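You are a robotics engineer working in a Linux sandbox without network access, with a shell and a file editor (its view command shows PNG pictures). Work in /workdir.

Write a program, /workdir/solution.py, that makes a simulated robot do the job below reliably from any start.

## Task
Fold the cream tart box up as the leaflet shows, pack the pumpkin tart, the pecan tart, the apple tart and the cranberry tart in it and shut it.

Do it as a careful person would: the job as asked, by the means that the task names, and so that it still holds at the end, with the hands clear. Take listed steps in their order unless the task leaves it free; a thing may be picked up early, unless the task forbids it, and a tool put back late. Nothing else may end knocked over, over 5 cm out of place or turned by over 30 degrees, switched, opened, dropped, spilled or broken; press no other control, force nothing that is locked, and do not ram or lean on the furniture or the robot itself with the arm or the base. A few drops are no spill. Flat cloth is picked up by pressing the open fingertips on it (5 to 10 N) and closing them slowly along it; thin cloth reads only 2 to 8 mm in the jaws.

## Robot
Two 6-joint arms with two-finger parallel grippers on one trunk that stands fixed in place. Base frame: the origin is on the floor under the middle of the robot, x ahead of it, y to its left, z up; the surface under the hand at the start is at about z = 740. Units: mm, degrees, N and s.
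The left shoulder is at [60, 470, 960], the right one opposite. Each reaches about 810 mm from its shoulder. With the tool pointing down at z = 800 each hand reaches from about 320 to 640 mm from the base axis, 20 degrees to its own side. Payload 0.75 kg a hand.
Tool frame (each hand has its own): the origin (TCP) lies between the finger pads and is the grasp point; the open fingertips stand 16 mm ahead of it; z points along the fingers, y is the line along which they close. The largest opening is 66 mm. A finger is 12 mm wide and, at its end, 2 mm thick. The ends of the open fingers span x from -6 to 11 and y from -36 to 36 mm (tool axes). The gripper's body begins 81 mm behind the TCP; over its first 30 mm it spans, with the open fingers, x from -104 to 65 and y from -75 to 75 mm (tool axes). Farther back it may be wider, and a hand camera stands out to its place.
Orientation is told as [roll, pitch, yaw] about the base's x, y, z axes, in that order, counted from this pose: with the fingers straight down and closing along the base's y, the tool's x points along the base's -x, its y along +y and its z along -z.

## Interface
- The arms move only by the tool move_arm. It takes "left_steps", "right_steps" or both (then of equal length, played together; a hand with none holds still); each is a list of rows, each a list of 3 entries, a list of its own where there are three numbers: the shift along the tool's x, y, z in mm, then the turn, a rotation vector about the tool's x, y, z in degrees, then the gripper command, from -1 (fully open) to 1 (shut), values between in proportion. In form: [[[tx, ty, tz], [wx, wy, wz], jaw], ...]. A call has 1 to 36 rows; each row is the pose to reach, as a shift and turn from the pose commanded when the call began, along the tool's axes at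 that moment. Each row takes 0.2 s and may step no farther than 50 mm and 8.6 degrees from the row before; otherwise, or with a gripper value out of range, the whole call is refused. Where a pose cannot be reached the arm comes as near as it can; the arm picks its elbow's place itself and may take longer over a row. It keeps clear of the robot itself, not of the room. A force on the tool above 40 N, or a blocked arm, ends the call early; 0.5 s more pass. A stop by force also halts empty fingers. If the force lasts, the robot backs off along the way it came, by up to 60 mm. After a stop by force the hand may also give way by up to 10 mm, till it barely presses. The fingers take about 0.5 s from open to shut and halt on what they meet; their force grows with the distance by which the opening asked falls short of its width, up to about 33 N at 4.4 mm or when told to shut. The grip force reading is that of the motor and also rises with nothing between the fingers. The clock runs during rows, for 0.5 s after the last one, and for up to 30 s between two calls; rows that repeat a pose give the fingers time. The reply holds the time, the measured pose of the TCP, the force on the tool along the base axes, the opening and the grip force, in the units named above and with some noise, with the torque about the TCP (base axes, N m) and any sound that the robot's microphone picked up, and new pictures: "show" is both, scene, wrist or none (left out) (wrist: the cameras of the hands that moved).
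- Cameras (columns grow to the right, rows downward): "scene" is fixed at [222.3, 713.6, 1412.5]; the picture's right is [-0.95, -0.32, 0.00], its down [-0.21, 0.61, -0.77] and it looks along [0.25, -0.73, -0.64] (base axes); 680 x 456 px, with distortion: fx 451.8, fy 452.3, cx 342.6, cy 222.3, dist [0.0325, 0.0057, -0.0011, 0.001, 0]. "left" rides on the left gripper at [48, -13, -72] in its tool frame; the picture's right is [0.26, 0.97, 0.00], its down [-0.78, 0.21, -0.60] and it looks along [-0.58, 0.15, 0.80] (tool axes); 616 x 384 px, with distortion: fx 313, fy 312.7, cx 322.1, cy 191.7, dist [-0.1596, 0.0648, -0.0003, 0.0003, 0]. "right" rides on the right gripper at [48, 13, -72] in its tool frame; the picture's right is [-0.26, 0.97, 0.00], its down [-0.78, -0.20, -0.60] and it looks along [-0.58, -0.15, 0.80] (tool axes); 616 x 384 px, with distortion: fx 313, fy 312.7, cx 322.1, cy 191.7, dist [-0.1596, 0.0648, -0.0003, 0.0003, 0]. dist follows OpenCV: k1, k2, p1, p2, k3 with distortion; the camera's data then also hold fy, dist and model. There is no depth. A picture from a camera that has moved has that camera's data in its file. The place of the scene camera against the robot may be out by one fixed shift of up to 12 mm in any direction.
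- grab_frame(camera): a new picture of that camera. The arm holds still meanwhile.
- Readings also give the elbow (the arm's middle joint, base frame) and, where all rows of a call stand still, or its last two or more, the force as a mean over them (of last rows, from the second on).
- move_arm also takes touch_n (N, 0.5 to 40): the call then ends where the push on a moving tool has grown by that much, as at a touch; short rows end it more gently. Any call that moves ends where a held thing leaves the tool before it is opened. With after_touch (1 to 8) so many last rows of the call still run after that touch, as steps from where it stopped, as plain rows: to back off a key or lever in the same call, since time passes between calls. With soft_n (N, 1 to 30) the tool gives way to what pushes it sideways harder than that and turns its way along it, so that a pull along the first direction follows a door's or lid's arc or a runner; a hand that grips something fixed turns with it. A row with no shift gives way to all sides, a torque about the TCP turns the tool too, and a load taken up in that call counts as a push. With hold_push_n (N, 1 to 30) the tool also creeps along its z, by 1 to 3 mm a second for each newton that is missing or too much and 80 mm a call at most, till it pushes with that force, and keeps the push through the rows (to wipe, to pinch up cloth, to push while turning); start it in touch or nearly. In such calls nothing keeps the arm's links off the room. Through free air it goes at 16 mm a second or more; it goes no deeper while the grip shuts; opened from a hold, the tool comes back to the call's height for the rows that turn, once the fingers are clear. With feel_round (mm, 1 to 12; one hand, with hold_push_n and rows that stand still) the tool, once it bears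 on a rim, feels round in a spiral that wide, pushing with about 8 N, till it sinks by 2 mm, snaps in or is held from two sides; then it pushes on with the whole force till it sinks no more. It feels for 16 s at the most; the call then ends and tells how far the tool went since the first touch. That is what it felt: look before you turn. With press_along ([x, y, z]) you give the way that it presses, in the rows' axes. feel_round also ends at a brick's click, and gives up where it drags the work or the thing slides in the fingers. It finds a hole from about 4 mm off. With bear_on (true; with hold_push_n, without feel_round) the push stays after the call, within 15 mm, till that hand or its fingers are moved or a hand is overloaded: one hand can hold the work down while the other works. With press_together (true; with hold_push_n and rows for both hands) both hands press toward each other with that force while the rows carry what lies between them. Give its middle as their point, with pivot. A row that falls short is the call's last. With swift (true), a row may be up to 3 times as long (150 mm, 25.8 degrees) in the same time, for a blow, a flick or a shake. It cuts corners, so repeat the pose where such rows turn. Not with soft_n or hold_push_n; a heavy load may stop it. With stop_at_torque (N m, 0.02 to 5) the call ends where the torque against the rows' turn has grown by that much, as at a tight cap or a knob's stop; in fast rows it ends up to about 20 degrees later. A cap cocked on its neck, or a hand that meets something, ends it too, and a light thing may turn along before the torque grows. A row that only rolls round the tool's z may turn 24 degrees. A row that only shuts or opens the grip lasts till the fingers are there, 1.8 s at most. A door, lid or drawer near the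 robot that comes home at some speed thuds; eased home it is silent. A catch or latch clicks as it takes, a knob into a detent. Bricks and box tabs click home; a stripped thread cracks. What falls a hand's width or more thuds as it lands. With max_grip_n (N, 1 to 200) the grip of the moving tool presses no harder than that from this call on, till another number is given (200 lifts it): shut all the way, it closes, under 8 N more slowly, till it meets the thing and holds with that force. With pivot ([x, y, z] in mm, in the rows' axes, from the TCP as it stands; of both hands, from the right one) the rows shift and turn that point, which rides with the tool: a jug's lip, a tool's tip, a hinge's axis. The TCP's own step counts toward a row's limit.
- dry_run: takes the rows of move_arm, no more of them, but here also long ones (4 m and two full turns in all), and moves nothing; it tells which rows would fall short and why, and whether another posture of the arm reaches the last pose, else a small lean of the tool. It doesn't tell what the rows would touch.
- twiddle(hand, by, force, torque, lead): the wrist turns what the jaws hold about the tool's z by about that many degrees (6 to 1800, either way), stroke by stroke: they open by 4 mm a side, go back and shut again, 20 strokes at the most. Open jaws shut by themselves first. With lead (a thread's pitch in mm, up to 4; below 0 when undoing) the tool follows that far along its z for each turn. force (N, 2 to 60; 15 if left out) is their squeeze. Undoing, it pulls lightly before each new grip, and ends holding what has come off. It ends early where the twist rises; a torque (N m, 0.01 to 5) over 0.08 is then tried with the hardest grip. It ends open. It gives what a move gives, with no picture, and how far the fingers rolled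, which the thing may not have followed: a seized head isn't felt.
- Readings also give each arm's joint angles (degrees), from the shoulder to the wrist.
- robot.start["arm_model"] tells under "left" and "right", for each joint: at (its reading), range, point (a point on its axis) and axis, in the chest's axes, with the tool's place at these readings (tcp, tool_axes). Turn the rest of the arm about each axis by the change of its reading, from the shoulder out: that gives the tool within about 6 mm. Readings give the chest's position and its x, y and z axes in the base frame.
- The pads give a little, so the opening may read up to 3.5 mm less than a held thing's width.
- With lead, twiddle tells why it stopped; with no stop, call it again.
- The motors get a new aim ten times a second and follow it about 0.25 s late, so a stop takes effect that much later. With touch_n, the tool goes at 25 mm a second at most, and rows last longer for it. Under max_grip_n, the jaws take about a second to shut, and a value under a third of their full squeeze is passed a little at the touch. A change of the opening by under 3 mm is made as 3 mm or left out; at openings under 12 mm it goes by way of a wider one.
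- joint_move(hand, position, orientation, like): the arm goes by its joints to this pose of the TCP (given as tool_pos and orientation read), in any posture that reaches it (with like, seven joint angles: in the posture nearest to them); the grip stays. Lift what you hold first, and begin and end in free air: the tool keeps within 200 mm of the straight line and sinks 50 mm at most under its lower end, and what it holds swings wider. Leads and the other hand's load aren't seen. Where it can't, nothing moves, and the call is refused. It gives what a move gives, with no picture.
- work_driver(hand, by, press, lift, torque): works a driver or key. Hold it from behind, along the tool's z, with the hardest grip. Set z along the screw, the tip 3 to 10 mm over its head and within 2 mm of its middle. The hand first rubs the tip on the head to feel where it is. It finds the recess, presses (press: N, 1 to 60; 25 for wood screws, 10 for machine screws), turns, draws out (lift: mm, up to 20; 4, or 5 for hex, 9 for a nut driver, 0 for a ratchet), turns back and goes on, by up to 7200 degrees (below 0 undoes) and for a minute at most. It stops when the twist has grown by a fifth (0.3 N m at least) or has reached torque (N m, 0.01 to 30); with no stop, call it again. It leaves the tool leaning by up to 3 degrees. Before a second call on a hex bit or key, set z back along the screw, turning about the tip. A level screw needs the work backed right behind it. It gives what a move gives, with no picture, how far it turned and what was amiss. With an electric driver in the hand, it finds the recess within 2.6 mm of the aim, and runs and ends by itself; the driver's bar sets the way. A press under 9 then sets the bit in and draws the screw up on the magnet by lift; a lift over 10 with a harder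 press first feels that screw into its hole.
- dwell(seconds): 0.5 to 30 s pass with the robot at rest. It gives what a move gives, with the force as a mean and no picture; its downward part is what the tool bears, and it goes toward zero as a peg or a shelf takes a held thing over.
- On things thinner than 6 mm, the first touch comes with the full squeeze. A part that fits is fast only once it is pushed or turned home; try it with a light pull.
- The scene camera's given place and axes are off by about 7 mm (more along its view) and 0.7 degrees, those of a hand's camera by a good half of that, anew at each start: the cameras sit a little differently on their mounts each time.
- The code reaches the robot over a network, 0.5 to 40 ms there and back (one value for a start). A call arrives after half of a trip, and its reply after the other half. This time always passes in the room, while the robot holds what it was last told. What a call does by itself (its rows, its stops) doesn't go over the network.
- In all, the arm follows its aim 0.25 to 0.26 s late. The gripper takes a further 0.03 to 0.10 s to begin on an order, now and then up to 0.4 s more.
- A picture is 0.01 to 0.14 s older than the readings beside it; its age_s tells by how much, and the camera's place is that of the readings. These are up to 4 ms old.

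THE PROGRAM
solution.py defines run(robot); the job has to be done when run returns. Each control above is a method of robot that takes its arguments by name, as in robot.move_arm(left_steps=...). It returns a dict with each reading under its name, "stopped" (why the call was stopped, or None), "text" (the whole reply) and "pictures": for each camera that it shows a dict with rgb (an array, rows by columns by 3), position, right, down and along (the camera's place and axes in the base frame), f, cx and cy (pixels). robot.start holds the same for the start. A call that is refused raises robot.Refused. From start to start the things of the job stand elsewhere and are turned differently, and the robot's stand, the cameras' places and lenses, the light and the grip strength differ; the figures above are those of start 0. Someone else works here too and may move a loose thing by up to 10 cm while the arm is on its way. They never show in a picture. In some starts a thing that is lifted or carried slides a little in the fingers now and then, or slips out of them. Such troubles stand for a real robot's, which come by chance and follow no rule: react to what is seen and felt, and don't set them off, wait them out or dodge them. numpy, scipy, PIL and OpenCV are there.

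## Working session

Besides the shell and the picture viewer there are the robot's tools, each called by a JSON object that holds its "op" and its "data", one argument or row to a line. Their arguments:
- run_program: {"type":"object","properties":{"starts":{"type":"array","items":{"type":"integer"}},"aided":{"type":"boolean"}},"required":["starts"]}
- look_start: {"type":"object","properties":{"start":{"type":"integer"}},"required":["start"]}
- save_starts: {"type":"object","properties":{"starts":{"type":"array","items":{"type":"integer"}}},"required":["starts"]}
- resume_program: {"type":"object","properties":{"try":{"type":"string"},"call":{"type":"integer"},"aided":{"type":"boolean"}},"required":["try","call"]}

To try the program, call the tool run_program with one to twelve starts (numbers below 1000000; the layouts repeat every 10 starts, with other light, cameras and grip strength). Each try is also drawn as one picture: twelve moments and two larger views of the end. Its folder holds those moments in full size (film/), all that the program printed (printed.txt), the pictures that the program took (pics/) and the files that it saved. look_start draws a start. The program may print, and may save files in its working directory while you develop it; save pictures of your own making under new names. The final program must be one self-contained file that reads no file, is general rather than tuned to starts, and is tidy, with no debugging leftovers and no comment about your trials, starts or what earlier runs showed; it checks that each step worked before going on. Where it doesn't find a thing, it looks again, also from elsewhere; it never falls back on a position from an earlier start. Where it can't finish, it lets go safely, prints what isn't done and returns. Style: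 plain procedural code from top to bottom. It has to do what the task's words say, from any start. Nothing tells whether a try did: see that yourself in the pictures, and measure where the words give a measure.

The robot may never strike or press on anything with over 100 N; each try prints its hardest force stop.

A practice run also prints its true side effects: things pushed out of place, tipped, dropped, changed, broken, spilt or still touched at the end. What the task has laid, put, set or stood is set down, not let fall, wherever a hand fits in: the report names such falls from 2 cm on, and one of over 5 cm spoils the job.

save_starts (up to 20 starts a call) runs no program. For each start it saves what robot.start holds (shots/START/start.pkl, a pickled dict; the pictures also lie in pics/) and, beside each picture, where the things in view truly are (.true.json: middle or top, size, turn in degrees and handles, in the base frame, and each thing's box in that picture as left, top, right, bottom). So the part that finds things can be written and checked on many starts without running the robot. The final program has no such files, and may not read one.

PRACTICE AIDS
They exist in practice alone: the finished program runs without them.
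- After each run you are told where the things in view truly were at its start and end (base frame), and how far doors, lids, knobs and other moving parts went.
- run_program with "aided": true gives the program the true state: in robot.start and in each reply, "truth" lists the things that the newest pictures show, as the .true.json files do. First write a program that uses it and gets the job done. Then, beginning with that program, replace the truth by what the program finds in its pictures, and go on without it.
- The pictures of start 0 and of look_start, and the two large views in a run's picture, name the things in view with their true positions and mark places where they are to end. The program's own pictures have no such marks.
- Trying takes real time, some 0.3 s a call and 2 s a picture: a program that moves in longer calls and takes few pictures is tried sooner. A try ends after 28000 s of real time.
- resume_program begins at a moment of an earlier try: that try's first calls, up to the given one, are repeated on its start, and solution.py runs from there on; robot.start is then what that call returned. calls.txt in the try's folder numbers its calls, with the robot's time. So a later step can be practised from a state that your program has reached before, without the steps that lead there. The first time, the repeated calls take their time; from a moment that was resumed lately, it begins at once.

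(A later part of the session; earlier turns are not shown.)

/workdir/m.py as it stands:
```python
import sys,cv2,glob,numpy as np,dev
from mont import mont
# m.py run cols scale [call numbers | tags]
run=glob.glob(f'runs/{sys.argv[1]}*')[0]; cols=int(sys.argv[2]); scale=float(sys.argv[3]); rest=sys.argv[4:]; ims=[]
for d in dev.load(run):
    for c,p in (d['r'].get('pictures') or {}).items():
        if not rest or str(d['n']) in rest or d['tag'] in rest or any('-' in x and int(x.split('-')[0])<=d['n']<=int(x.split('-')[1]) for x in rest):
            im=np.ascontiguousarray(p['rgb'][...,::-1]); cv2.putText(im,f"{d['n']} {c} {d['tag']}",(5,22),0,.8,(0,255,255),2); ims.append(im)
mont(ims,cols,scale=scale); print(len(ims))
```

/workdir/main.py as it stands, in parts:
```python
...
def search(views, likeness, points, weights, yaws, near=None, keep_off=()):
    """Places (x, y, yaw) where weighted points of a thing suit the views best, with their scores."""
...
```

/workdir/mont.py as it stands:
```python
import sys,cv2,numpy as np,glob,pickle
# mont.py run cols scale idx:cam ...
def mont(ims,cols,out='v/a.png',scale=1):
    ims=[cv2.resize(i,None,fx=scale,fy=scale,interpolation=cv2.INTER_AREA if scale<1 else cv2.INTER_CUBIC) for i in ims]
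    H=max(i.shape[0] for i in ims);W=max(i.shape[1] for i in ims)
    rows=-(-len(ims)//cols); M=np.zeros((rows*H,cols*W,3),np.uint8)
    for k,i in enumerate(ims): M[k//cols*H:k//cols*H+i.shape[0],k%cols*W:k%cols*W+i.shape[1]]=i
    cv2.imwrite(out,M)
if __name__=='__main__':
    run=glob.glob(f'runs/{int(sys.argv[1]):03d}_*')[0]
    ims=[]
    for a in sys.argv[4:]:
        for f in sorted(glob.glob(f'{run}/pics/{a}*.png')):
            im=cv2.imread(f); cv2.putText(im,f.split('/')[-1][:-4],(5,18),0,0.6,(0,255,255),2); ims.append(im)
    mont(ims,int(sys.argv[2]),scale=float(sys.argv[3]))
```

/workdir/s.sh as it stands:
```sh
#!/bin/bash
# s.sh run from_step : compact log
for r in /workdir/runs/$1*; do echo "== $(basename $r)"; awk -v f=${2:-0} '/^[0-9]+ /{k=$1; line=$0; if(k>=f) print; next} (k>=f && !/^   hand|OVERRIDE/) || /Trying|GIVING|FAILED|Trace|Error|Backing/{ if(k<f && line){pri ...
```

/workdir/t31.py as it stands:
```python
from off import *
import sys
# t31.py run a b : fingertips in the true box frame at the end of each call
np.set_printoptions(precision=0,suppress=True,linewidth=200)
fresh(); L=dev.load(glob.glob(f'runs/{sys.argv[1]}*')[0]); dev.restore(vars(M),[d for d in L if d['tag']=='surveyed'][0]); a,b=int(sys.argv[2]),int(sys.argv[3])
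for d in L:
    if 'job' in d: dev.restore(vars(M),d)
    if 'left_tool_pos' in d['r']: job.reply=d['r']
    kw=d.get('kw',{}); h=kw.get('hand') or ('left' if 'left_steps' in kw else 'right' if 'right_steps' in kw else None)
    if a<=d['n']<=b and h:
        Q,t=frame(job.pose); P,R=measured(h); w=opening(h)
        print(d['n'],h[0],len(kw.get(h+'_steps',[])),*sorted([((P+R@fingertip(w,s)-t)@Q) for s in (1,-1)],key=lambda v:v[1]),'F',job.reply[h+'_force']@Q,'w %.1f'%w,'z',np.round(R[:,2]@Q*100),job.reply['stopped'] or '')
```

```bash
cd /workdir && python t31.py 089_start43 574 586; python t31.py 089_start43 610 622; python m.py 089_start43 3 0.8 570 578 579 580 585 621
```

```text
575 r 4 [ -1. -21.  20.] [ -1. -21.  20.] F [1. 0. 1.] w 0.0 z [-21.  38. -90.] 
576 r 7 [ -3. -17.   6.] [ -3. -17.   6.] F [ 1.  3. 18.] w 0.0 z [-22.  38. -90.] 
579 l 1 [ -2. 313. 105.] [ -2. 341.  77.] F [ 1. -1. -2.] w 40.0 z [  1. -71. -71.] 
580 l 3 [ -4. 312.  32.] [ -4. 340.   3.] F [-1.  1.  2.] w 40.0 z [ -0. -71. -71.] 
581 l 6 [ -4. 291.  32.] [ -4. 319.   4.] F [-1.  2.  3.] w 40.0 z [  0. -71. -71.] 
582 l 36 [ -3. -42. 225.] [ -3. -10. 201.] F [-4.  5. -1.] w 40.0 z [  0. -59. -81.] 
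583 l 3 [ -1. -55. 219.] [ -1. -23. 195.] F [-2.  5. -0.] w 40.0 z [ -0. -59. -81.] 
586 l 22 [  0. 208. 192.] [  0. 236. 164.] F [ 3. -2. -2.] w 40.0 z [ -0. -71. -71.] 
611 r 4 [ -4. -20.  18.] [ -4. -20.  18.] F [ 0. -1.  1.] w 0.0 z [-22.  38. -90.] 
612 r 7 [ -5. -16.   5.] [ -5. -16.   5.] F [ 0.  4. 17.] w 0.0 z [-22.  38. -90.] 
615 l 1 [  1. 311. 105.] [  1. 340.  77.] F [-1. -1.  2.] w 40.0 z [-21. -69. -69.] 
616 l 3 [ -4. 313.  34.] [ -4. 341.   5.] F [-1. -0.  3.] w 40.0 z [-21. -69. -69.] 
617 l 6 [ -2. 291.  33.] [ -2. 320.   5.] F [-3.  3.  2.] w 40.0 z [-21. -69. -69.] 
618 l 36 [ -3. -41. 226.] [ -3.  -9. 202.] F [-3.  6. -1.] w 40.0 z [-21. -57. -79.] 
619 l 3 [ -2. -55. 220.] [ -2. -22. 196.] F [-5.  7. -1.] w 40.0 z [-21. -57. -79.] 
622 l 20 [  0. 187. 208.] [  0. 215. 179.] F [ 4. -2. -1.] w 40.0 z [-21. -69. -69.] 
4
```

View /workdir/v/a.png

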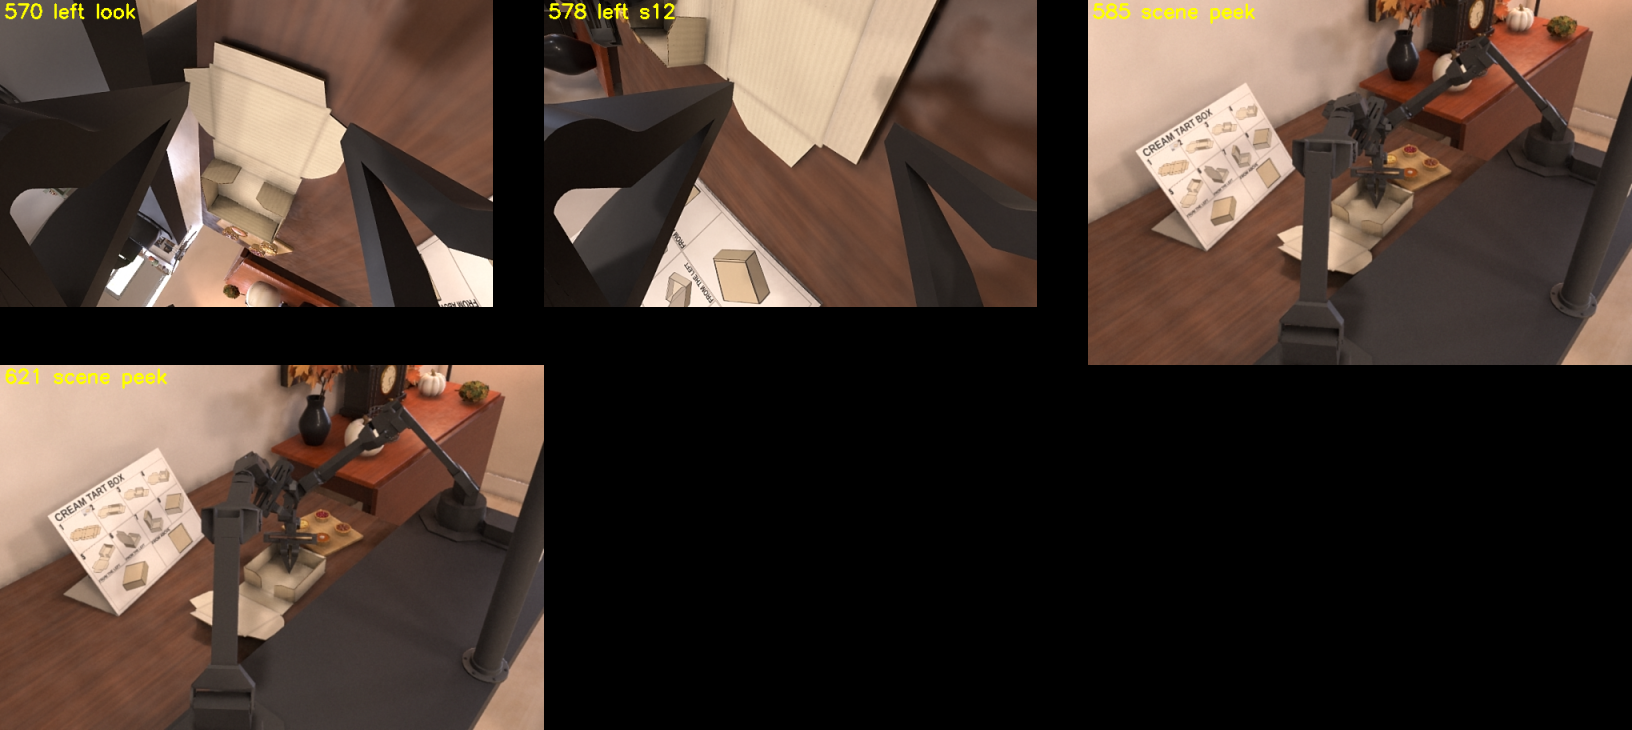

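```bash
cd /workdir && cat > t36.py <<'EOF'
import re,glob,sys
# t36.py prefix steps... : holds and looks for the step's own hinge
names={1:'LS',3:'RS',4:'LFE',5:'RFE',6:'LBE',7:'RBE',13:'LLW',14:'RLW',15:'LF',12:'BW',11:'LF'}
for r in sorted(glob.glob(f'runs/{sys.argv[1]}*')):
    k=-1; out={}
    for l in open(r+'/out.txt'):
        m=re.match(r'(\d+) ',l)
        if m: k=int(m.group(1)); continue
        if str(k) in sys.argv[2:]:
            m=re.search(rf' {names[k]} ([-\d/na!]+)',l)
            if m: out.setdefault(k,[]).append(('^' if 'hold' in l else '')+m.group(1))
            if 'Trying' in l: out.setdefault(k,[]).append('T')
    print(r[-6:],' | '.join(f"{names[k]} {' '.join(v)}".ljust(30) for k,v in out.items()))
EOF
python t36.py 089 4 5 6 7; python t36.py 088 4 5 6 7; python t36.py 089 1 3 13 14 15;  sed -n '/^def plan_side/,/^def plan_raise/p' src/f_steps.py
```

```text
tart40 LFE ^156 93/90                 | RFE ^149 86/85                 | LBE ^154 87/88                 | RBE ^157 90/90                
tart41 LFE ^158 91/91                 | RFE ^151 87/87                 | LBE ^160 91/92                 | RBE ^156 89/90                
tart42 LFE ^151 87/86                 | RFE ^147 84/84                 | LBE ^156 88/89                 | RBE ^154 87/89                
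tart43 LFE ^151 87/87                 | RFE ^152 87/87                 | LBE ^155 88/89                 | RBE ^156 88/90                
tart44 LFE ^158 92/91                 | RFE ^152 87/87                 | LBE ^160 91/92                 | RBE ^159 91/91                
tart45 LFE ^158 92/90                 | RFE ^150 86/86                 | LBE ^159 90/91                 | RBE ^155 88/89                
tart46 LFE ^153 89/88                 | RFE ^148 87/85                 | LBE ^156 90/90                 | RBE ^157 89/90                
tart47 LFE ^158 92/91                 | RFE ^150 86/86                 | LBE ^159 92/91                 | RBE ^157 89/90                
tart48 LFE ^153 88/88                 | RFE ^151 87/86                 | LBE ^161 91/93                 | RBE ^159 91/92                
tart49 LFE ^153 88/88                 | RFE ^154 89/88                 | LBE ^156 89/89                 | RBE ^156 88/89                
tart56 LFE ^153 89/88                 | RFE ^150 86/86                 | LBE ^156 90/89                 | RBE ^157 89/90                
tart58 LFE ^152 -1/87! ^160 95/94     | RFE ^148 -1/85! ^154 93/91     | LBE ^157 89/90                 | RBE ^157 90/90                
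tart30 LFE ^153 89/88                 | RFE ^149 86/85                 | LBE ^156 87/90                 | RBE ^156 88/89                
tart31 LFE ^160 92/92                 | RFE ^150 86/86                 | LBE ^159 92/91                 | RBE ^159 90/91                
tart32 LFE ^153 89/88                 | RFE ^150 86/86                 | LBE ^155 86/89                 | RBE ^156 89/90                
tart33 LFE ^151 87/86                 | RFE ^154 88/88                 | LBE ^156 91/90                 | RBE ^159 93/91                
tart34 LFE ^159 93/91                 | RFE ^151 87/86                 | LBE ^158 90/91                 | RBE ^156 89/90                
tart35 LFE ^156 91/90                 | RFE ^149 86/85                 | LBE ^157 89/90                 | RBE ^157 89/90                
tart36 LFE ^151 87/87                 | RFE ^153 88/88                 | LBE ^156 89/90                 | RBE ^157 89/90                
tart37 LFE ^157 91/90                 | RFE ^151 86/86                 | LBE ^159 90/91                 | RBE ^158 90/90                
tart38 LFE ^153 89/88                 | RFE ^150 86/86                 | LBE ^158 91/90                 | RBE ^158 90/91                
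tart39 LFE ^156 91/89                 | RFE ^147 85/84                 | LBE ^155 87/89                 | RBE ^157 92/90                
tart40 LS ^158 93/93                  | RS ^160 94/94                  | LLW ^157 86/86 ^156 94/93      | RLW ^157 86/84 ^157 95/94      | LF ^138 66/65                 
tart41 LS ^160 93/94                  | RS ^159 94/94                  | LLW ^158 87/86                 | RLW ^157 87/84                 | LF -21/-17! ^138 66/65        
tart42 LS ^158 93/93                  | RS ^159 94/94                  | LLW ^157 85/85 ^154 95/93      | RLW ^157 88/85                 | LF -6/0! ^137 68/65           
tart43 LS ^156 92/92                  | RS ^159 94/94                 
tart44 LS ^158 94/93                  | RS ^159 94/94                  | LLW ^158 86/85                 | RLW ^157 89/86                 | LF ^138 69/68                 
tart45 LS ^158 93/94                  | RS ^160 94/94                  | LLW ^158 85/85 ^156 91/94      | RLW ^157 85/84 ^158 96/95      | LF ^138 68/65                 
tart46 LS ^158 93/93                  | RS ^160 95/94                  | LLW T ^157 86/85 ^157 94/94    | RLW ^157 86/85                 | LF ^138 68/68                 
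tart47 LS ^159 94/94                  | RS ^160 94/94                  | LLW ^157 86/86                 | RLW ^157 85/84 ^158 96/95      | LF -21/-16! T ^137 64/65      
tart48 LS ^159 94/94                  | RS ^160 94/95                 
tart49 LS ^159 94/94                  | RS ^160 94/94                 
tart56 LS ^158 94/94                  | RS ^160 95/94                  | LLW ^159 85/85 ^157 94/94      | RLW ^157 87/84                 | LF ^137 64/65                 
tart58 LS ^156 92/92                  | RS ^160 94/94                 
def plan_side(angles, name, top):
    """The outer finger slides under the side and pushes it up and well over."""
    box, s, start = shape(angles), PANELS[name].outward[0], angles[name]
    hinge, choices = hinge_frame(box, name), []
    stages = [(0, 60), (0, 45), (22, 42), (35, 40), (50, 39), (65, 38)] if start < 40 else [(start - 20, 38), (start - 5, 38)]
    stages += [(angle, 38) for angle in (80, 95, 110, 122, 134, 143, 151) if start < angle < top - 2] + [(top, 38)]
    for y, out, along, flip in itertools.product((-40, 40), (30, 22), LEANS, FLIPS):
        R, way = astride(hinge, out, along, flip), []
        for angle, reach in stages:
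            now, flat = shape(angles, {name: max(angle, start) if start < 40 else angle}), (s * (81.5 + reach), y)
            p = touching(now, name, flat, R, OPEN, flip) if angle else standing(R, OPEN, flip, np.array([*flat, 0.5]))
            push = np.interp(angle, [0, 50, 135, 143, 151, 160], [0, 5, 6.5, 10, 16, 20]) * (angle > start)
            way.append(spot(p, R, OPEN, now, family(name) + ('front wall', 'back wall'), push * now.places[name][0][:, 2]))
        choices.append(option(abs(along) / 6 + (30 - out) / 2, [raised(way[0])] + way + [raised(way[len(way) // 2])]))
    return task(choices, [(s * x, t * y) for x, y in ((10, 45), (-15, 50), (-35, 55)) for t in (1, -1)])


def fold_side(chosen):
    fold_over(chosen, 3, 8, 7)
    lift_off(chosen.hand)


def plan_ear(angles, name, top):
    """The outer finger sweeps the ear round, in front of the floor and on toward the side."""
    panel, box, start = PANELS[name], shape(angles), angles[name]
    s, t, hinge, choices = np.sign(panel.hinge[0]), panel.outward[1], hinge_frame(box, panel.parent), []
    for lean, tilt, yaw, flip in itertools.product((28, 20, 12, 4, 36), (8, 0, -8, -16), (0, 20), FLIPS):
        R, way = turn(-t * X, lean) @ turn(Z, yaw * s * t) @ astride(hinge, tilt, 0, flip), []
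        for angle in (start, *np.linspace(start + 5, top, 9)):
            now = shape(angles, {name: angle, panel.parent: max(angles[panel.parent], 82 * (0 < angle < 110))})
            push, width = np.clip(angle / 35, 0, 2.5) * (angle > start) * now.places[name][0][:, 2], np.interp(angle, [0, 60], [54, 34])
            p = touching(now, name, (s * 103, t * 124), R, width, flip) + 16 * flip * R[:, 1] * (angle == start)
            way.append(spot(p, R, width, now, (name, 'front wall', 'back wall'), push))
        choices.append(option(abs(lean - 28) / 4 + (8 - tilt) / 2 + yaw / 20, [raised(way[0])] + way + [raised(way[5])]))
    return task(choices, [(s * x, t * y) for x, y in ((20, -20), (0, -35), (-25, -40), (-30, 0))])


def fold_ear(chosen):
    fold_over(chosen, 2, 3, 4, step=10)
    lift_off(chosen.hand)


TABS = 2
FRONT_HOLDS = ((0, 15), (0, 35), (-25, 30), (25, 30))


def plan_raise(angles, *_):
```

```bash
cd /workdir && ./s.sh 089_start43 8 170 | awk '/^11 /{exit} {print}' | grep -v " tips "; ./s.sh 089_start58 8 170 | grep -v " tips "; ./s.sh 089_start48 8 170 | grep -v " tips "
```

```text
== 089_start43
8 lift the inner wall n 321 t 539
   look 2 [362.3 134.9 -18.2] err [-0.5  0.  -0.9] WT 9/0 IW 10/21 n 349
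9 fold the front wall n 349 t 585
      hold [ 1.4 -0.4  0.7] FW 8 WT 97 IW 34 LS 83 n 364
   look 2 [362.3 135.6 -18.1] err [-0.4  0.6 -0.8] FW 34/33 WT 60/55 IW 15/22 LS 82/83 n 378
10 roll the inner wall in and lock it n 378 t 638
   carry [362.3 135.6 -18.1] [360. -25.   6.] n 378
   look 2 [360.8 -25.2   5.7] err [-0.8 -0.1  0. ]  n 399
      rolled [-0.5  0.5  0.9] FW 89 WT 51 IW 104 LFE 90 RS 86 n 436
      clicks 0 n 465
   look 4 [357.  -24.    6.2] err [-0.6  1.2 -0.4] FW 90/90 WT 84/74 IW 95/105 LS 89/88 LFE 96/90! RS 88/89 RFE 81/90! n 485
      rolled [ 0.9 -0.3  0.4] WT 75 IW 104 LFE 90 RFE 90 n 510
      clicks 2 n 518
   look 4 [357.4 -24.9   5.8] err [-0.2  1.3 -0.8] WT 93/80! IW 86/99! LS 91/92 LFE 95/90! LBE 87/80! RFE 91/90 n 538
== 089_start58
8 lift the inner wall n 503 t 807
   look 2 [332.1 186.6   0.5] err [ 0.7 -1.4 -0.9] WT 9/0 IW 14/22 RS 90/91 n 531
9 fold the front wall n 531 t 853
   carry [332.1 186.6   0.5] [360. 100.  18.] n 531
   look 2 [363.  100.2  17.5] err [ 0.8 -0.1 -1. ]  n 551
      hold [-0.4  1.5  1. ] WT 72 IW 40 LFE 78 n 567
   look 4 [362.9 100.3  17.9] err [ 0.7  0.  -0.6] FW 26/26 WT 50/39 IW 12/25! LS 83/83 LFE 93/78! LBE 86/89 RFE 90/90 n 588
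10 roll the inner wall in and lock it n 588 t 956
   carry [362.9 100.3  17.9] [380.  75.   6.] n 588
   look 4 [382.3  72.9   5.9] err [-0.1 -0.5 -0.6] IW 12/25! LFE 92/78! n 615
      rolled [0.6 1.6 0.3] FW 89 IW 105 n 652
      clicks 0 n 681
   look 2 [378.2  71.1   6.5] err [-0.2 -1.3 -0. ] FW 54/52 WT 37/40 IW 72/71 LS 88/88 n 694
      rolled [ 0.7  1.1 -0. ] FW 89 WT 59 IW 107 n 724
      clicks 0 n 753
   look 2 [377.5  69.6   5.9] err [ 0.1 -0.7 -0.6]  n 766
      rolled [1.5 1.5 0.6] FW 89 WT 60 IW 109 n 797
      clicks 0 n 826
   look 4 [379.3  66.8   5.4] err [ 0.9 -1.6 -0.1] FW 69/52! WT 49/40 IW -21/71! LFE 92/89 n 846
Trying to roll the inner wall in and lock it: the box is not where it was.
   look 2 [378.1  67.8   5.3] err [-0.3 -0.5 -0.2] FW 54/52 WT 40/40 IW 70/71 LBE 84/86 n 869
GIVING UP too many tries
calls 874 robot s 1337.3 real s 2439 cpu 214 14:36:27
== 089_start48
2 lift the right side n 167 t 262
Trying to lift the right side: the left arm was stopped: stopped in row 12 (left hand): the force on the tool passed its limit at 40 N (the readings are from after the st
8 lift the inner wall n 414 t 683
   carry [360.6  74.1  -5.8] [340. 175.  18.] n 414
   look 2 [338.  175.   18.3] err [-0.8 -0.3  0.8]  n 433
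      hold [-2.3  8.3 -1.6] WT 5 IW 45 RFE 80 n 451
   look 3 [329.4 188.1  19.9] err [ 0.4 -1.3  0.5] WT 8/0 IW 12/21 RFE 76/74 n 466
9 fold the front wall n 466 t 764
      hold [-0.   2.3 -0.6] WT 90 IW 34 LS 88 LFE 82 RS 88 RFE 82 n 482
   look 2 [330.4 188.1  20. ] err [ 0.4 -0.3  0.5] FW 30/27 WT 44/51 IW 27/22 LS 87/88 LFE 84/82 RS 87/88 RFE 82/82 n 497
10 roll the inner wall in and lock it n 497 t 826
   carry [330.4 188.1  20. ] [360.  75.   6.] n 497
   look 2 [360.8  75.2   5.8] err [ 0.9 -0.9  0.4]  n 516
      rolled [-1.2  2.3 -0.3] FW 89 WT 85 IW 79 LFE 90 RFE 90 n 552
      clicks 0 n 581
   look 3 [359.7  75.9   5.2] err [1.9 0.8 0.7] FW 89/90 WT 84/77 IW 105/102 LFE 100/90! LBE 93/92 RFE 100/90! n 597
      rolled [-0.6 -0.1 -0.6] WT 77 LFE 90 RFE 90 n 621
      clicks 0 n 650
   look 4 [354.8  73.8   4.6] err [ 0.9 -0.3  0.1] WT 89/77 IW 90/102! LFE 92/90 RFE 91/90 n 670
      rolled [-1.   0.3 -0.2] WT 77 IW 102 n 694
      clicks 0 n 723
   look 2 [351.5  73.1   4.3] err [ 1.6 -0.1  0.8] WT 71/77 IW 120/102! LFE 94/90! RFE 83/90! n 736
      rolled [-1.5 -1.8 -0.8] WT 77 IW 102 LFE 90 RFE 90 n 760
      clicks 0 n 789
   look 2 [350.9  71.7   3.6] err [2.1 0.5 0.1] WT 78/77 IW 102/102 LFE 94/90! RFE 90/90 n 802
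GIVING UP too many tries
calls 807 robot s 1244.4 real s 2372 cpu 176 14:36:28
```

```bash
cd /workdir; ls; wc -l src/*; cat go.sh build.sh; ls runs | tail -20
```

```text
__pycache__
build.sh
c.py
cal.pkl
dev.py
ed.py
fit0.pkl
fit0.py
fit1.pkl
fit1.py
fit2.py
fit3.py
fit4.py
g.py
geo.py
go.sh
kin.py
lib0.py
lib1.py
lib2.py
lib3.py
lib4.py
m.py
main.py
mont.py
o.sh
off.py
pics
q.py
runs
s.sh
shots
solution.py
src
start0
t1.py
t10.py
t11.py
t12.py
t13.py
t14.py
t15.py
t16.py
t2.py
t20.py
t21.py
t22.py
t3.py
t30.py
t31.py
t32.py
t33.py
t34.py
t35.py
t36.py
t4.py
t5.py
t6.py
t7.py
t8.py
t9.py
tail_dev.py
tail_survey.py
top.py
v
vis0.py
   404 src/a_arm.py
    74 src/b_box.py
   263 src/c_see.py
   391 src/d_find.py
   245 src/e_plan.py
   294 src/f_steps.py
   230 src/g_pack.py
    99 src/h_shut.py
   118 src/i_place.py
   110 src/j_steps.py
    34 src/z_run.py
  2262 total
#!/bin/bash
# go.sh [STOP]
cd /workdir; sed -e "s/^STOP=.*/STOP=${1:-None}/" tail_dev.py > v/tail.py
./build.sh v/tail.py; python -c "import solution"
#!/bin/bash
# build.sh [dev tail file]
cd /workdir; cat src/[a-z]_*.py > main.py; cp main.py solution.py
if [ -n "$1" ]; then cat $1 >> solution.py; fi
088_start32
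088_start33
088_start34
088_start35
088_start36
088_start37
088_start38
088_start39
089_start40
089_start41
089_start42
089_start43
089_start44
089_start45
089_start46
089_start47
089_start48
089_start49
089_start56
089_start58
```

```bash
cd /workdir; cat src/f_steps.py
```

```text
# ---------------------------------------------------------------- the folds

LEANS = (0, -12, 12, -24, 24, -36, 36)
FLIPS = (1, -1)


def family(name):
    return tuple(other for other in PANELS if name in lineage(other))


def free_edge(name):
    """How far a panel reaches out from its hinge."""
    panel = PANELS[name]
    return ((panel.outline - panel.hinge) @ panel.outward).max()


def plan_pick(angles, name, _):
    """A panel that lies flat is nipped by its cut edge, with the other finger inside its hinge, and levered up."""
    box = shape(angles, {hinge: 0 for hinge in lineage(name)})
    hinge, choices = hinge_frame(box, name), []
    flat = [other for other, (R, _) in box.places.items() if R[2, 2] > 0.9]
    twists = (50, 44, 38) if name == 'inner wall' else (34,)
    for offset, twist, along, flip in itertools.product((0, -30, 30) if name in SIDES else (0,), twists, LEANS[:5], FLIPS):
        def at(out, width, force=NO_FORCE, offset=offset, along=along, flip=flip):
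            R = astride(hinge, out, along, flip)
            inner = hinge[0] + offset * hinge[2] + (free_edge(name) - 30 - width / 2) * hinge[1] + CARD * Z
            return spot(standing(R, width, -flip, inner), R, width, box, flat, force)
        way = [raised(at(3, OPEN)), at(3, OPEN), at(-twist / 2, 58), at(-twist, 56), raised(at(-24, OPEN))]
        choices.append(option(abs(offset) / 20 + abs(along) / 3 + (twists[0] - twist) / 3, way, at=at, twist=twist, hinge=hinge))
    return task(choices)


def pick(chosen):
    hand, tilt, (_, outward, axis, _) = chosen.hand, 3.2, chosen.hinge
    squeeze, inward = ((9, 4), (12, 4), (15, 7))[len(job.tried) % 3]
    get_ready(chosen)

    def lean(out, width, jaws=None, **options):
        p, R, *_ = chosen.at(out, width)
        go(hand, [(p, R, width if jaws is None else jaws, -28 * Z - inward * outward * (jaws == 0))], **options)

    p, R, *_ = chosen.at(tilt, OPEN)
    go(hand, [(p + 15 * Z, R, OPEN, NO_FORCE)], step=30)
    go(hand, [(p + 3 * Z, R, OPEN, NO_FORCE)], step=8)
    lean(tilt, OPEN, rest=1)
    while tilt > 0:
        torque = job.reply[hand + '_wrist_torque'] @ frame(job.pose)[0] @ axis
        if torque < -0.25:
            break
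        tilt -= 0.3 + 0.8 * max(torque, 0)
        lean(tilt, OPEN)
    for twist in (13, chosen.twist):
        move(hand, [(None, None, 0)], max_grip_n=squeeze)
        width = opening(hand)
        lean(-twist, width, 0, degrees=3.5, rest=2)
        if twist == 13:
            lean(-8, width, 0, degrees=3)
            lean(-3, OPEN, degrees=3)
            lean(tilt, OPEN, degrees=3)
    if opening(hand) > width - 14:
        wait(2)
        lean(8 - twist, width, 0, degrees=4)
    move(hand, [(None, None, min(OPEN, width + 8), NO_FORCE)], max_grip_n=200, newtons=13)
    p, R, *_ = chosen.at(-24, OPEN)
    go(hand, [(p + 10 * Z, R, OPEN, NO_FORCE)])
    lift_off(hand)


def fold_over(chosen, first, seconds, back, step=8):
    """Come down to the start, push the panel over, hold it there to set the crease, and let it spring back."""
    hand, way = chosen.hand, chosen.way
    get_ready(chosen)
    go(hand, [raised(way[1], 16)], step=30)
    go(hand, way[1:first], step=6, rest=1)
    go(hand, way[first:-1], step=step, rest=2)
    wait(seconds)
    go(hand, slack(way[-3:-3 - back:-1]), step=14, newtons=8)


def plan_side(angles, name, top):
    """The outer finger slides under the side and pushes it up and well over."""
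    box, s, start = shape(angles), PANELS[name].outward[0], angles[name]
    hinge, choices = hinge_frame(box, name), []
    stages = [(0, 60), (0, 45), (22, 42), (35, 40), (50, 39), (65, 38)] if start < 40 else [(start - 20, 38), (start - 5, 38)]
    stages += [(angle, 38) for angle in (80, 95, 110, 122, 134, 143, 151) if start < angle < top - 2] + [(top, 38)]
    for y, out, along, flip in itertools.product((-40, 40), (30, 22), LEANS, FLIPS):
        R, way = astride(hinge, out, along, flip), []
        for angle, reach in stages:
            now, flat = shape(angles, {name: max(angle, start) if start < 40 else angle}), (s * (81.5 + reach), y)
            p = touching(now, name, flat, R, OPEN, flip) if angle else standing(R, OPEN, flip, np.array([*flat, 0.5]))
            push = np.interp(angle, [0, 50, 135, 143, 151, 160], [0, 5, 6.5, 10, 16, 20]) * (angle > start)
            way.append(spot(p, R, OPEN, now, family(name) + ('front wall', 'back wall'), push * now.places[name][0][:, 2]))
        choices.append(option(abs(along) / 6 + (30 - out) / 2, [raised(way[0])] + way + [raised(way[len(way) // 2])]))
    return task(choices, [(s * x, t * y) for x, y in ((10, 45), (-15, 50), (-35, 55)) for t in (1, -1)])


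def fold_side(chosen):
    fold_over(chosen, 3, 8, 7)
    lift_off(chosen.hand)


def plan_ear(angles, name, top):
    """The outer finger sweeps the ear round, in front of the floor and on toward the side."""
    panel, box, start = PANELS[name], shape(angles), angles[name]
    s, t, hinge, choices = np.sign(panel.hinge[0]), panel.outward[1], hinge_frame(box, panel.parent), []
    for lean, tilt, yaw, flip in itertools.product((28, 20, 12, 4, 36), (8, 0, -8, -16), (0, 20), FLIPS):
        R, way = turn(-t * X, lean) @ turn(Z, yaw * s * t) @ astride(hinge, tilt, 0, flip), []
        for angle in (start, *np.linspace(start + 5, top, 9)):
            now = shape(angles, {name: angle, panel.parent: max(angles[panel.parent], 82 * (0 < angle < 110))})
            push, width = np.clip(angle / 35, 0, 2.5) * (angle > start) * now.places[name][0][:, 2], np.interp(angle, [0, 60], [54, 34])
            p = touching(now, name, (s * 103, t * 124), R, width, flip) + 16 * flip * R[:, 1] * (angle == start)
            way.append(spot(p, R, width, now, (name, 'front wall', 'back wall'), push))
        choices.append(option(abs(lean - 28) / 4 + (8 - tilt) / 2 + yaw / 20, [raised(way[0])] + way + [raised(way[5])]))
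    return task(choices, [(s * x, t * y) for x, y in ((20, -20), (0, -35), (-25, -40), (-30, 0))])


def fold_ear(chosen):
    fold_over(chosen, 2, 3, 4, step=10)
    lift_off(chosen.hand)


TABS = 2
FRONT_HOLDS = ((0, 15), (0, 35), (-25, 30), (25, 30))


def plan_raise(angles, *_):
    """A finger slides under the inner wall and raises the whole front.

    It lets go, pushes again close above the wall top and draws that narrow strip over, so that it takes its crease.
    """
    hinge, (Q, t), choices = hinge_frame(shape(angles), 'front wall'), shape(angles).places['inner wall'], []
    edge = t + Q @ [0, -187.2, -CARD]
    # hinge angles, the fingertip's distance from the inner wall's hinge (at first from where its edge touches), push inward and down, opening
    stages = [(None, 25, 0, 0, 30), (None, 0, 0, 0, 30), ((7, 10, 14), 35, 1, -1, 30), ((22, 14, 16), 33, 2, -1, 30),
              ((42, 16, 16), 32, 3, -1, 36), ((62, 16, 16), 32, 3, 0, 44), ((80, 16, 16), 32, 3, 0, 52),
              ((50, 16, 16), 32, 0, 0, 60), ((18, 20, 24), 32, 0, 0, 60), ((18, 20, 24), 13, 0, 0, 60),
              ((43, 15, 18), 13, 1, -1, 60), ((65, 18, 18), 13, 3, 0, 60), ((82, 22, 20), 13, 5, 1, 60), ((91, 30, 22), 13, 8, 4, 60),
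              ((92, 50, 22), 13, 8, 9, 60), ((92, 72, 22), 13, 6, 13, 60), ((75, 74, 22), 13, 1, 13, 60), ((58, 80, 22), 13, -1, 13, 60),
              ((42, 90, 22), 13, -1, 13, 60), ((27, 100, 22), 13, 0, 12, 60), ((12, 114, 22), 13, 0, 10, 60),
              ((28, 88, 18), 13, 0, 0, 60), ((34, 45, 18), 13, 0, 0, 60)]
    for out, along, flip in itertools.product((30, 22), LEANS[:5], FLIPS):
        R, way = astride(hinge, out, along, flip), []
        for bends, reach, inward, down, width in stages:
            now, flat = shape(angles, zip(FRONT, bends or ())), (0, -138.7 - reach)
            under = np.array([0, min(edge[1] + edge[2] / 2, -174) - reach, 0.5])
            p = touching(now, 'inner wall', flat, R, width, flip) if bends else standing(R, width, flip, under)
            way.append(spot(p, R, width, now, FRONT + FRONT_EARS, inward * Y - down * Z))
        choices.append(option(abs(along) / 6 + (30 - out) / 2, [raised(way[0])] + way + [raised(way[-1], 130)]))
    return task(choices, FRONT_HOLDS)


def raise_front(chosen):
    hand, way = chosen.hand, chosen.way
    get_ready(chosen)
    go(hand, [raised(way[1], 16)], step=30)
    go(hand, way[1:3], step=6, rest=1)
    go(hand, way[3:-3], step=7, rest=2)
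    wait(4)
    go(hand, way[-3:-1], step=8, newtons=8)
    lift_off(hand, 130)


def plan_roll(angles, *_):
    """The outer finger stands the front wall up and backs it; the inner one rolls the inner wall over the ears and down.

    That finger slides toward the free edge all the way, so that its drag draws the narrow wall top over too.
    """
    hinge, choices = hinge_frame(shape(angles), 'front wall'), []
    middle, outward = hinge[:2]
    start, sprung = angles['front wall'], angles['wall top'] + angles['inner wall']
    # the bend above the wall, lean, the fingertip's distance from the inner wall's hinge, push inward and down
    stages = [(72, 41, 25, 4, 1), (88, 33, 25, 3, 3), (101, 26, 26, 2, 4), (116, 21, 29, 1, 5), (131, 15, 32, -1, 5),
              (147, 8, 34, -1, 5), (163, 2, 36, -1, 4)]
    for scale, along, flip in itertools.product((1, 0.8) if sprung > 80 else (1,), LEANS, FLIPS):
        way = []
        for wall, out, width, inward in zip([*np.linspace(start, 89, 4), 89], (14, 22, 33, 44, 44), [OPEN] * 4 + [48], (0, 2.5, 4, 4.5, 4.5)):
            R, now = astride(hinge, out * scale, along, flip), shape(angles, {'front wall': wall})
            way.append(spot(touching(now, 'front wall', (0, -122), R, width, flip), R, width, now, FRONT + FRONT_EARS, -inward * outward))
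        way.insert(0, spot(way[0][0] + 12 * outward, *way[0][1:3], *way[0][4:]))
        for bent, out, reach, inward, down in (stage for stage in stages if stage[0] > min(sprung - 5, 150)):
            top, flat = min(bent - 18, 95), (0, -138.7 - reach)
            R, now = astride(hinge, out * scale, along, flip), shape(angles, zip(FRONT, (88, top, bent - top)))
            Q, t = now.places['inner wall']
            width = np.clip(((middle - t - Q @ [*flat, -CARD]) @ outward + 3.5) / abs(R[:, 1] @ outward), 12, OPEN)
            way.append(spot(touching(now, 'inner wall', flat, R, width, -flip), R, width, now, FRONT + FRONT_EARS, -inward * outward - down * Z))
        p = way[-1][0]
        rocked = [spot(p + (R - Q) @ fingertip(width, flip), Q, width, now, FRONT + FRONT_EARS) for Q in turn(hinge[2], [-15, 8]) @ R]
        choices.append(option(abs(along) / 6 + (1 - scale) * 30, [raised(way[0], 130)] + way + rocked + [raised(way[-1])]))
    return task(choices, FRONT_HOLDS)


def lock_front(hand):
    """With the doubled wall in the jaws, rock it about the outer fingertip until the tabs click into the floor."""
    grip(hand, 0, rest=2, max_grip_n=200)
    _, outward, axis, _ = (frame(job.pose)[0] @ v for v in hinge_frame(shape(job.angles), 'front wall'))
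    p, R = measured(hand)
    side = np.sign(R[:, 1] @ outward)
    pivot = p + R @ fingertip(opening(hand), side)
    arm[hand].p, arm[hand].R, arm[hand].force = p, R, NO_FORCE
    # each change of the squeeze has the fingers close up anew
    strokes = [(33, 5), (30, 10), (33, 14), (30, 7), (33, 0), (30, -8), (20, 0), (19, 7), (20, 0), (14, 7), (13, 0), (10, 7), (9, 0)]
    for newtons, out in 2 * strokes:
        Q = turn(axis, -out) @ R
        move(hand, [(pivot - Q @ fingertip(opening(hand), side), Q)], degrees=2, rest=1, max_grip_n=newtons)
        if job.clicks >= TABS:
            break
    move(hand, [(pivot - R @ fingertip(opening(hand), side), R)], degrees=2, max_grip_n=200)
    grip(hand, 35, rest=2)


def roll_front(chosen):
    hand, way = chosen.hand, chosen.way
    get_ready(chosen)
    go(hand, way[1:2], step=15)
    go(hand, way[2:7], step=6, degrees=3)
    more = 0.0
    for p, R, width, force, *_ in way[7:-3]:
        go(hand, [(p, R, width, force - more * Z)], step=6, degrees=3)
        more = np.clip(more + 0.8 * (measured(hand)[0] - arm[hand].p)[2], 0, 9)
    lock_front(hand)
    lift_off(hand, back=40)


LID_HOLDS = ((0, 10), (0, -20), (-25, -20), (25, -20))


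def plan_lift(angles, *_):
    """A finger slides under the flap and swings the lid up until the back wall stands."""
    hinge, start, choices = hinge_frame(shape(angles), 'back wall'), [angles[name] for name in LID], []
    stages = [(None, 56, 1), (None, 33, 1), ((4, 0, 0), 26, 1), ((12, 1, 0), 22, 1), ((25, 4, 0), 20, 1), ((40, 7, 0), 20, 1),
              ((55, 12, 0), 22, 1), ((70, 18, 0), 24, 0.9), ((82, 26, 0), 24, 0.8), ((90, 34, 0), 24, 0.8)]
    for out, along, flip in itertools.product((45, 38), LEANS, FLIPS):
        way = []
        for bends, reach, scale in stages:
            R, now, flat = astride(hinge, out * scale, along, flip), shape(angles, zip(LID, np.maximum(bends or 0, start))), (0, 286 + reach)
            p = touching(now, 'lid flap', flat, R, 40, flip) if bends else standing(R, 40, flip, np.array([*flat, np.clip(start[2] / 5 - 1, 0.5, 4)]))
            way.append(spot(p, R, 40, now, LID + WINGS))
        p, R, *rest = way[5]
        choices.append(option(abs(along) / 6 + (45 - out) / 2, [raised(way[0])] + way + [(p - 45 * R[:, 2], R, *rest)]))
    return task(choices, LID_HOLDS)


def lift_lid(chosen):
    fold_over(chosen, 3, 3, 4, step=14)
    go(chosen.hand, chosen.way[-1:])


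def clamp_way(angles, name, stages, flat, pointing, flip, gape, touches):
    """The way of a hand that takes a panel by its faces and carries it through the stages."""
    way = []
    for back, width, changes in [(55, gape, stages[0]), (0, gape, stages[0])] + [(0, 0, s) for s in stages[1:]] + [(50, 25, stages[4])]:
        now = shape(angles, changes)
        Q, t = now.places[name]
        R = Q @ tool_axes(pointing, flip * Z)
        way.append(spot(t + Q @ [*flat, 0] - R @ [2.5, 0, 16 + back], R, width, now, touches))
    return way


def plan_wing(angles, name, top):
    s, choices = PANELS[name].outward[0], []
    stages = [{name: angle} for angle in np.linspace(angles[name], top, 9)]
    for stage in stages[4:]:
        stage['lid flap'] = -60     # the hand brushes the flap aside
    for (k, slant), flip in itertools.product(enumerate((34, 40, 28, 20)), FLIPS):
        way = clamp_way(angles, name, stages, (s * 110.7, 254), turn(Z, -s * slant) @ -Y, flip, 30, (name, 'lid', 'lid flap'))
        choices.append(option(3 * k, way))
    return task(choices, LID_HOLDS)


def plan_flap(angles, name, top):
    start, choices = np.array([angles[hinge] for hinge in LID]), []
    for slant, flip, wall in itertools.product((0, 15, -15, 30, -30, 45, -45), FLIPS, (40, 25, 10)):
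        stages = [dict(zip(LID, bends)) for bends in np.linspace(start, (wall, 10, top), 9)]
        way = clamp_way(angles, name, stages, (0, 306), turn(Z, slant) @ -Y, flip, 50, (name,))
        choices.append(option(abs(slant) / 5 + (40 - wall) / 5, way))
    return task(choices, LID_HOLDS)


def clamp_fold(chosen):
    hand, way = chosen.hand, chosen.way
    get_ready(chosen)
    go(hand, way[:2], step=14)
    grip(hand, 0, rest=1)
    if opening(hand) < 0.8:
        grip(hand, way[0][2])
        go(hand, way[:1], step=14)
        raise Trouble('the fingers missed the card')
    go(hand, way[2:-1], step=12, rest=1)
    wait(6)
    go(hand, way[-3:4:-1], step=14)
    grip(hand, 25)
    go(hand, way[-1:])
```

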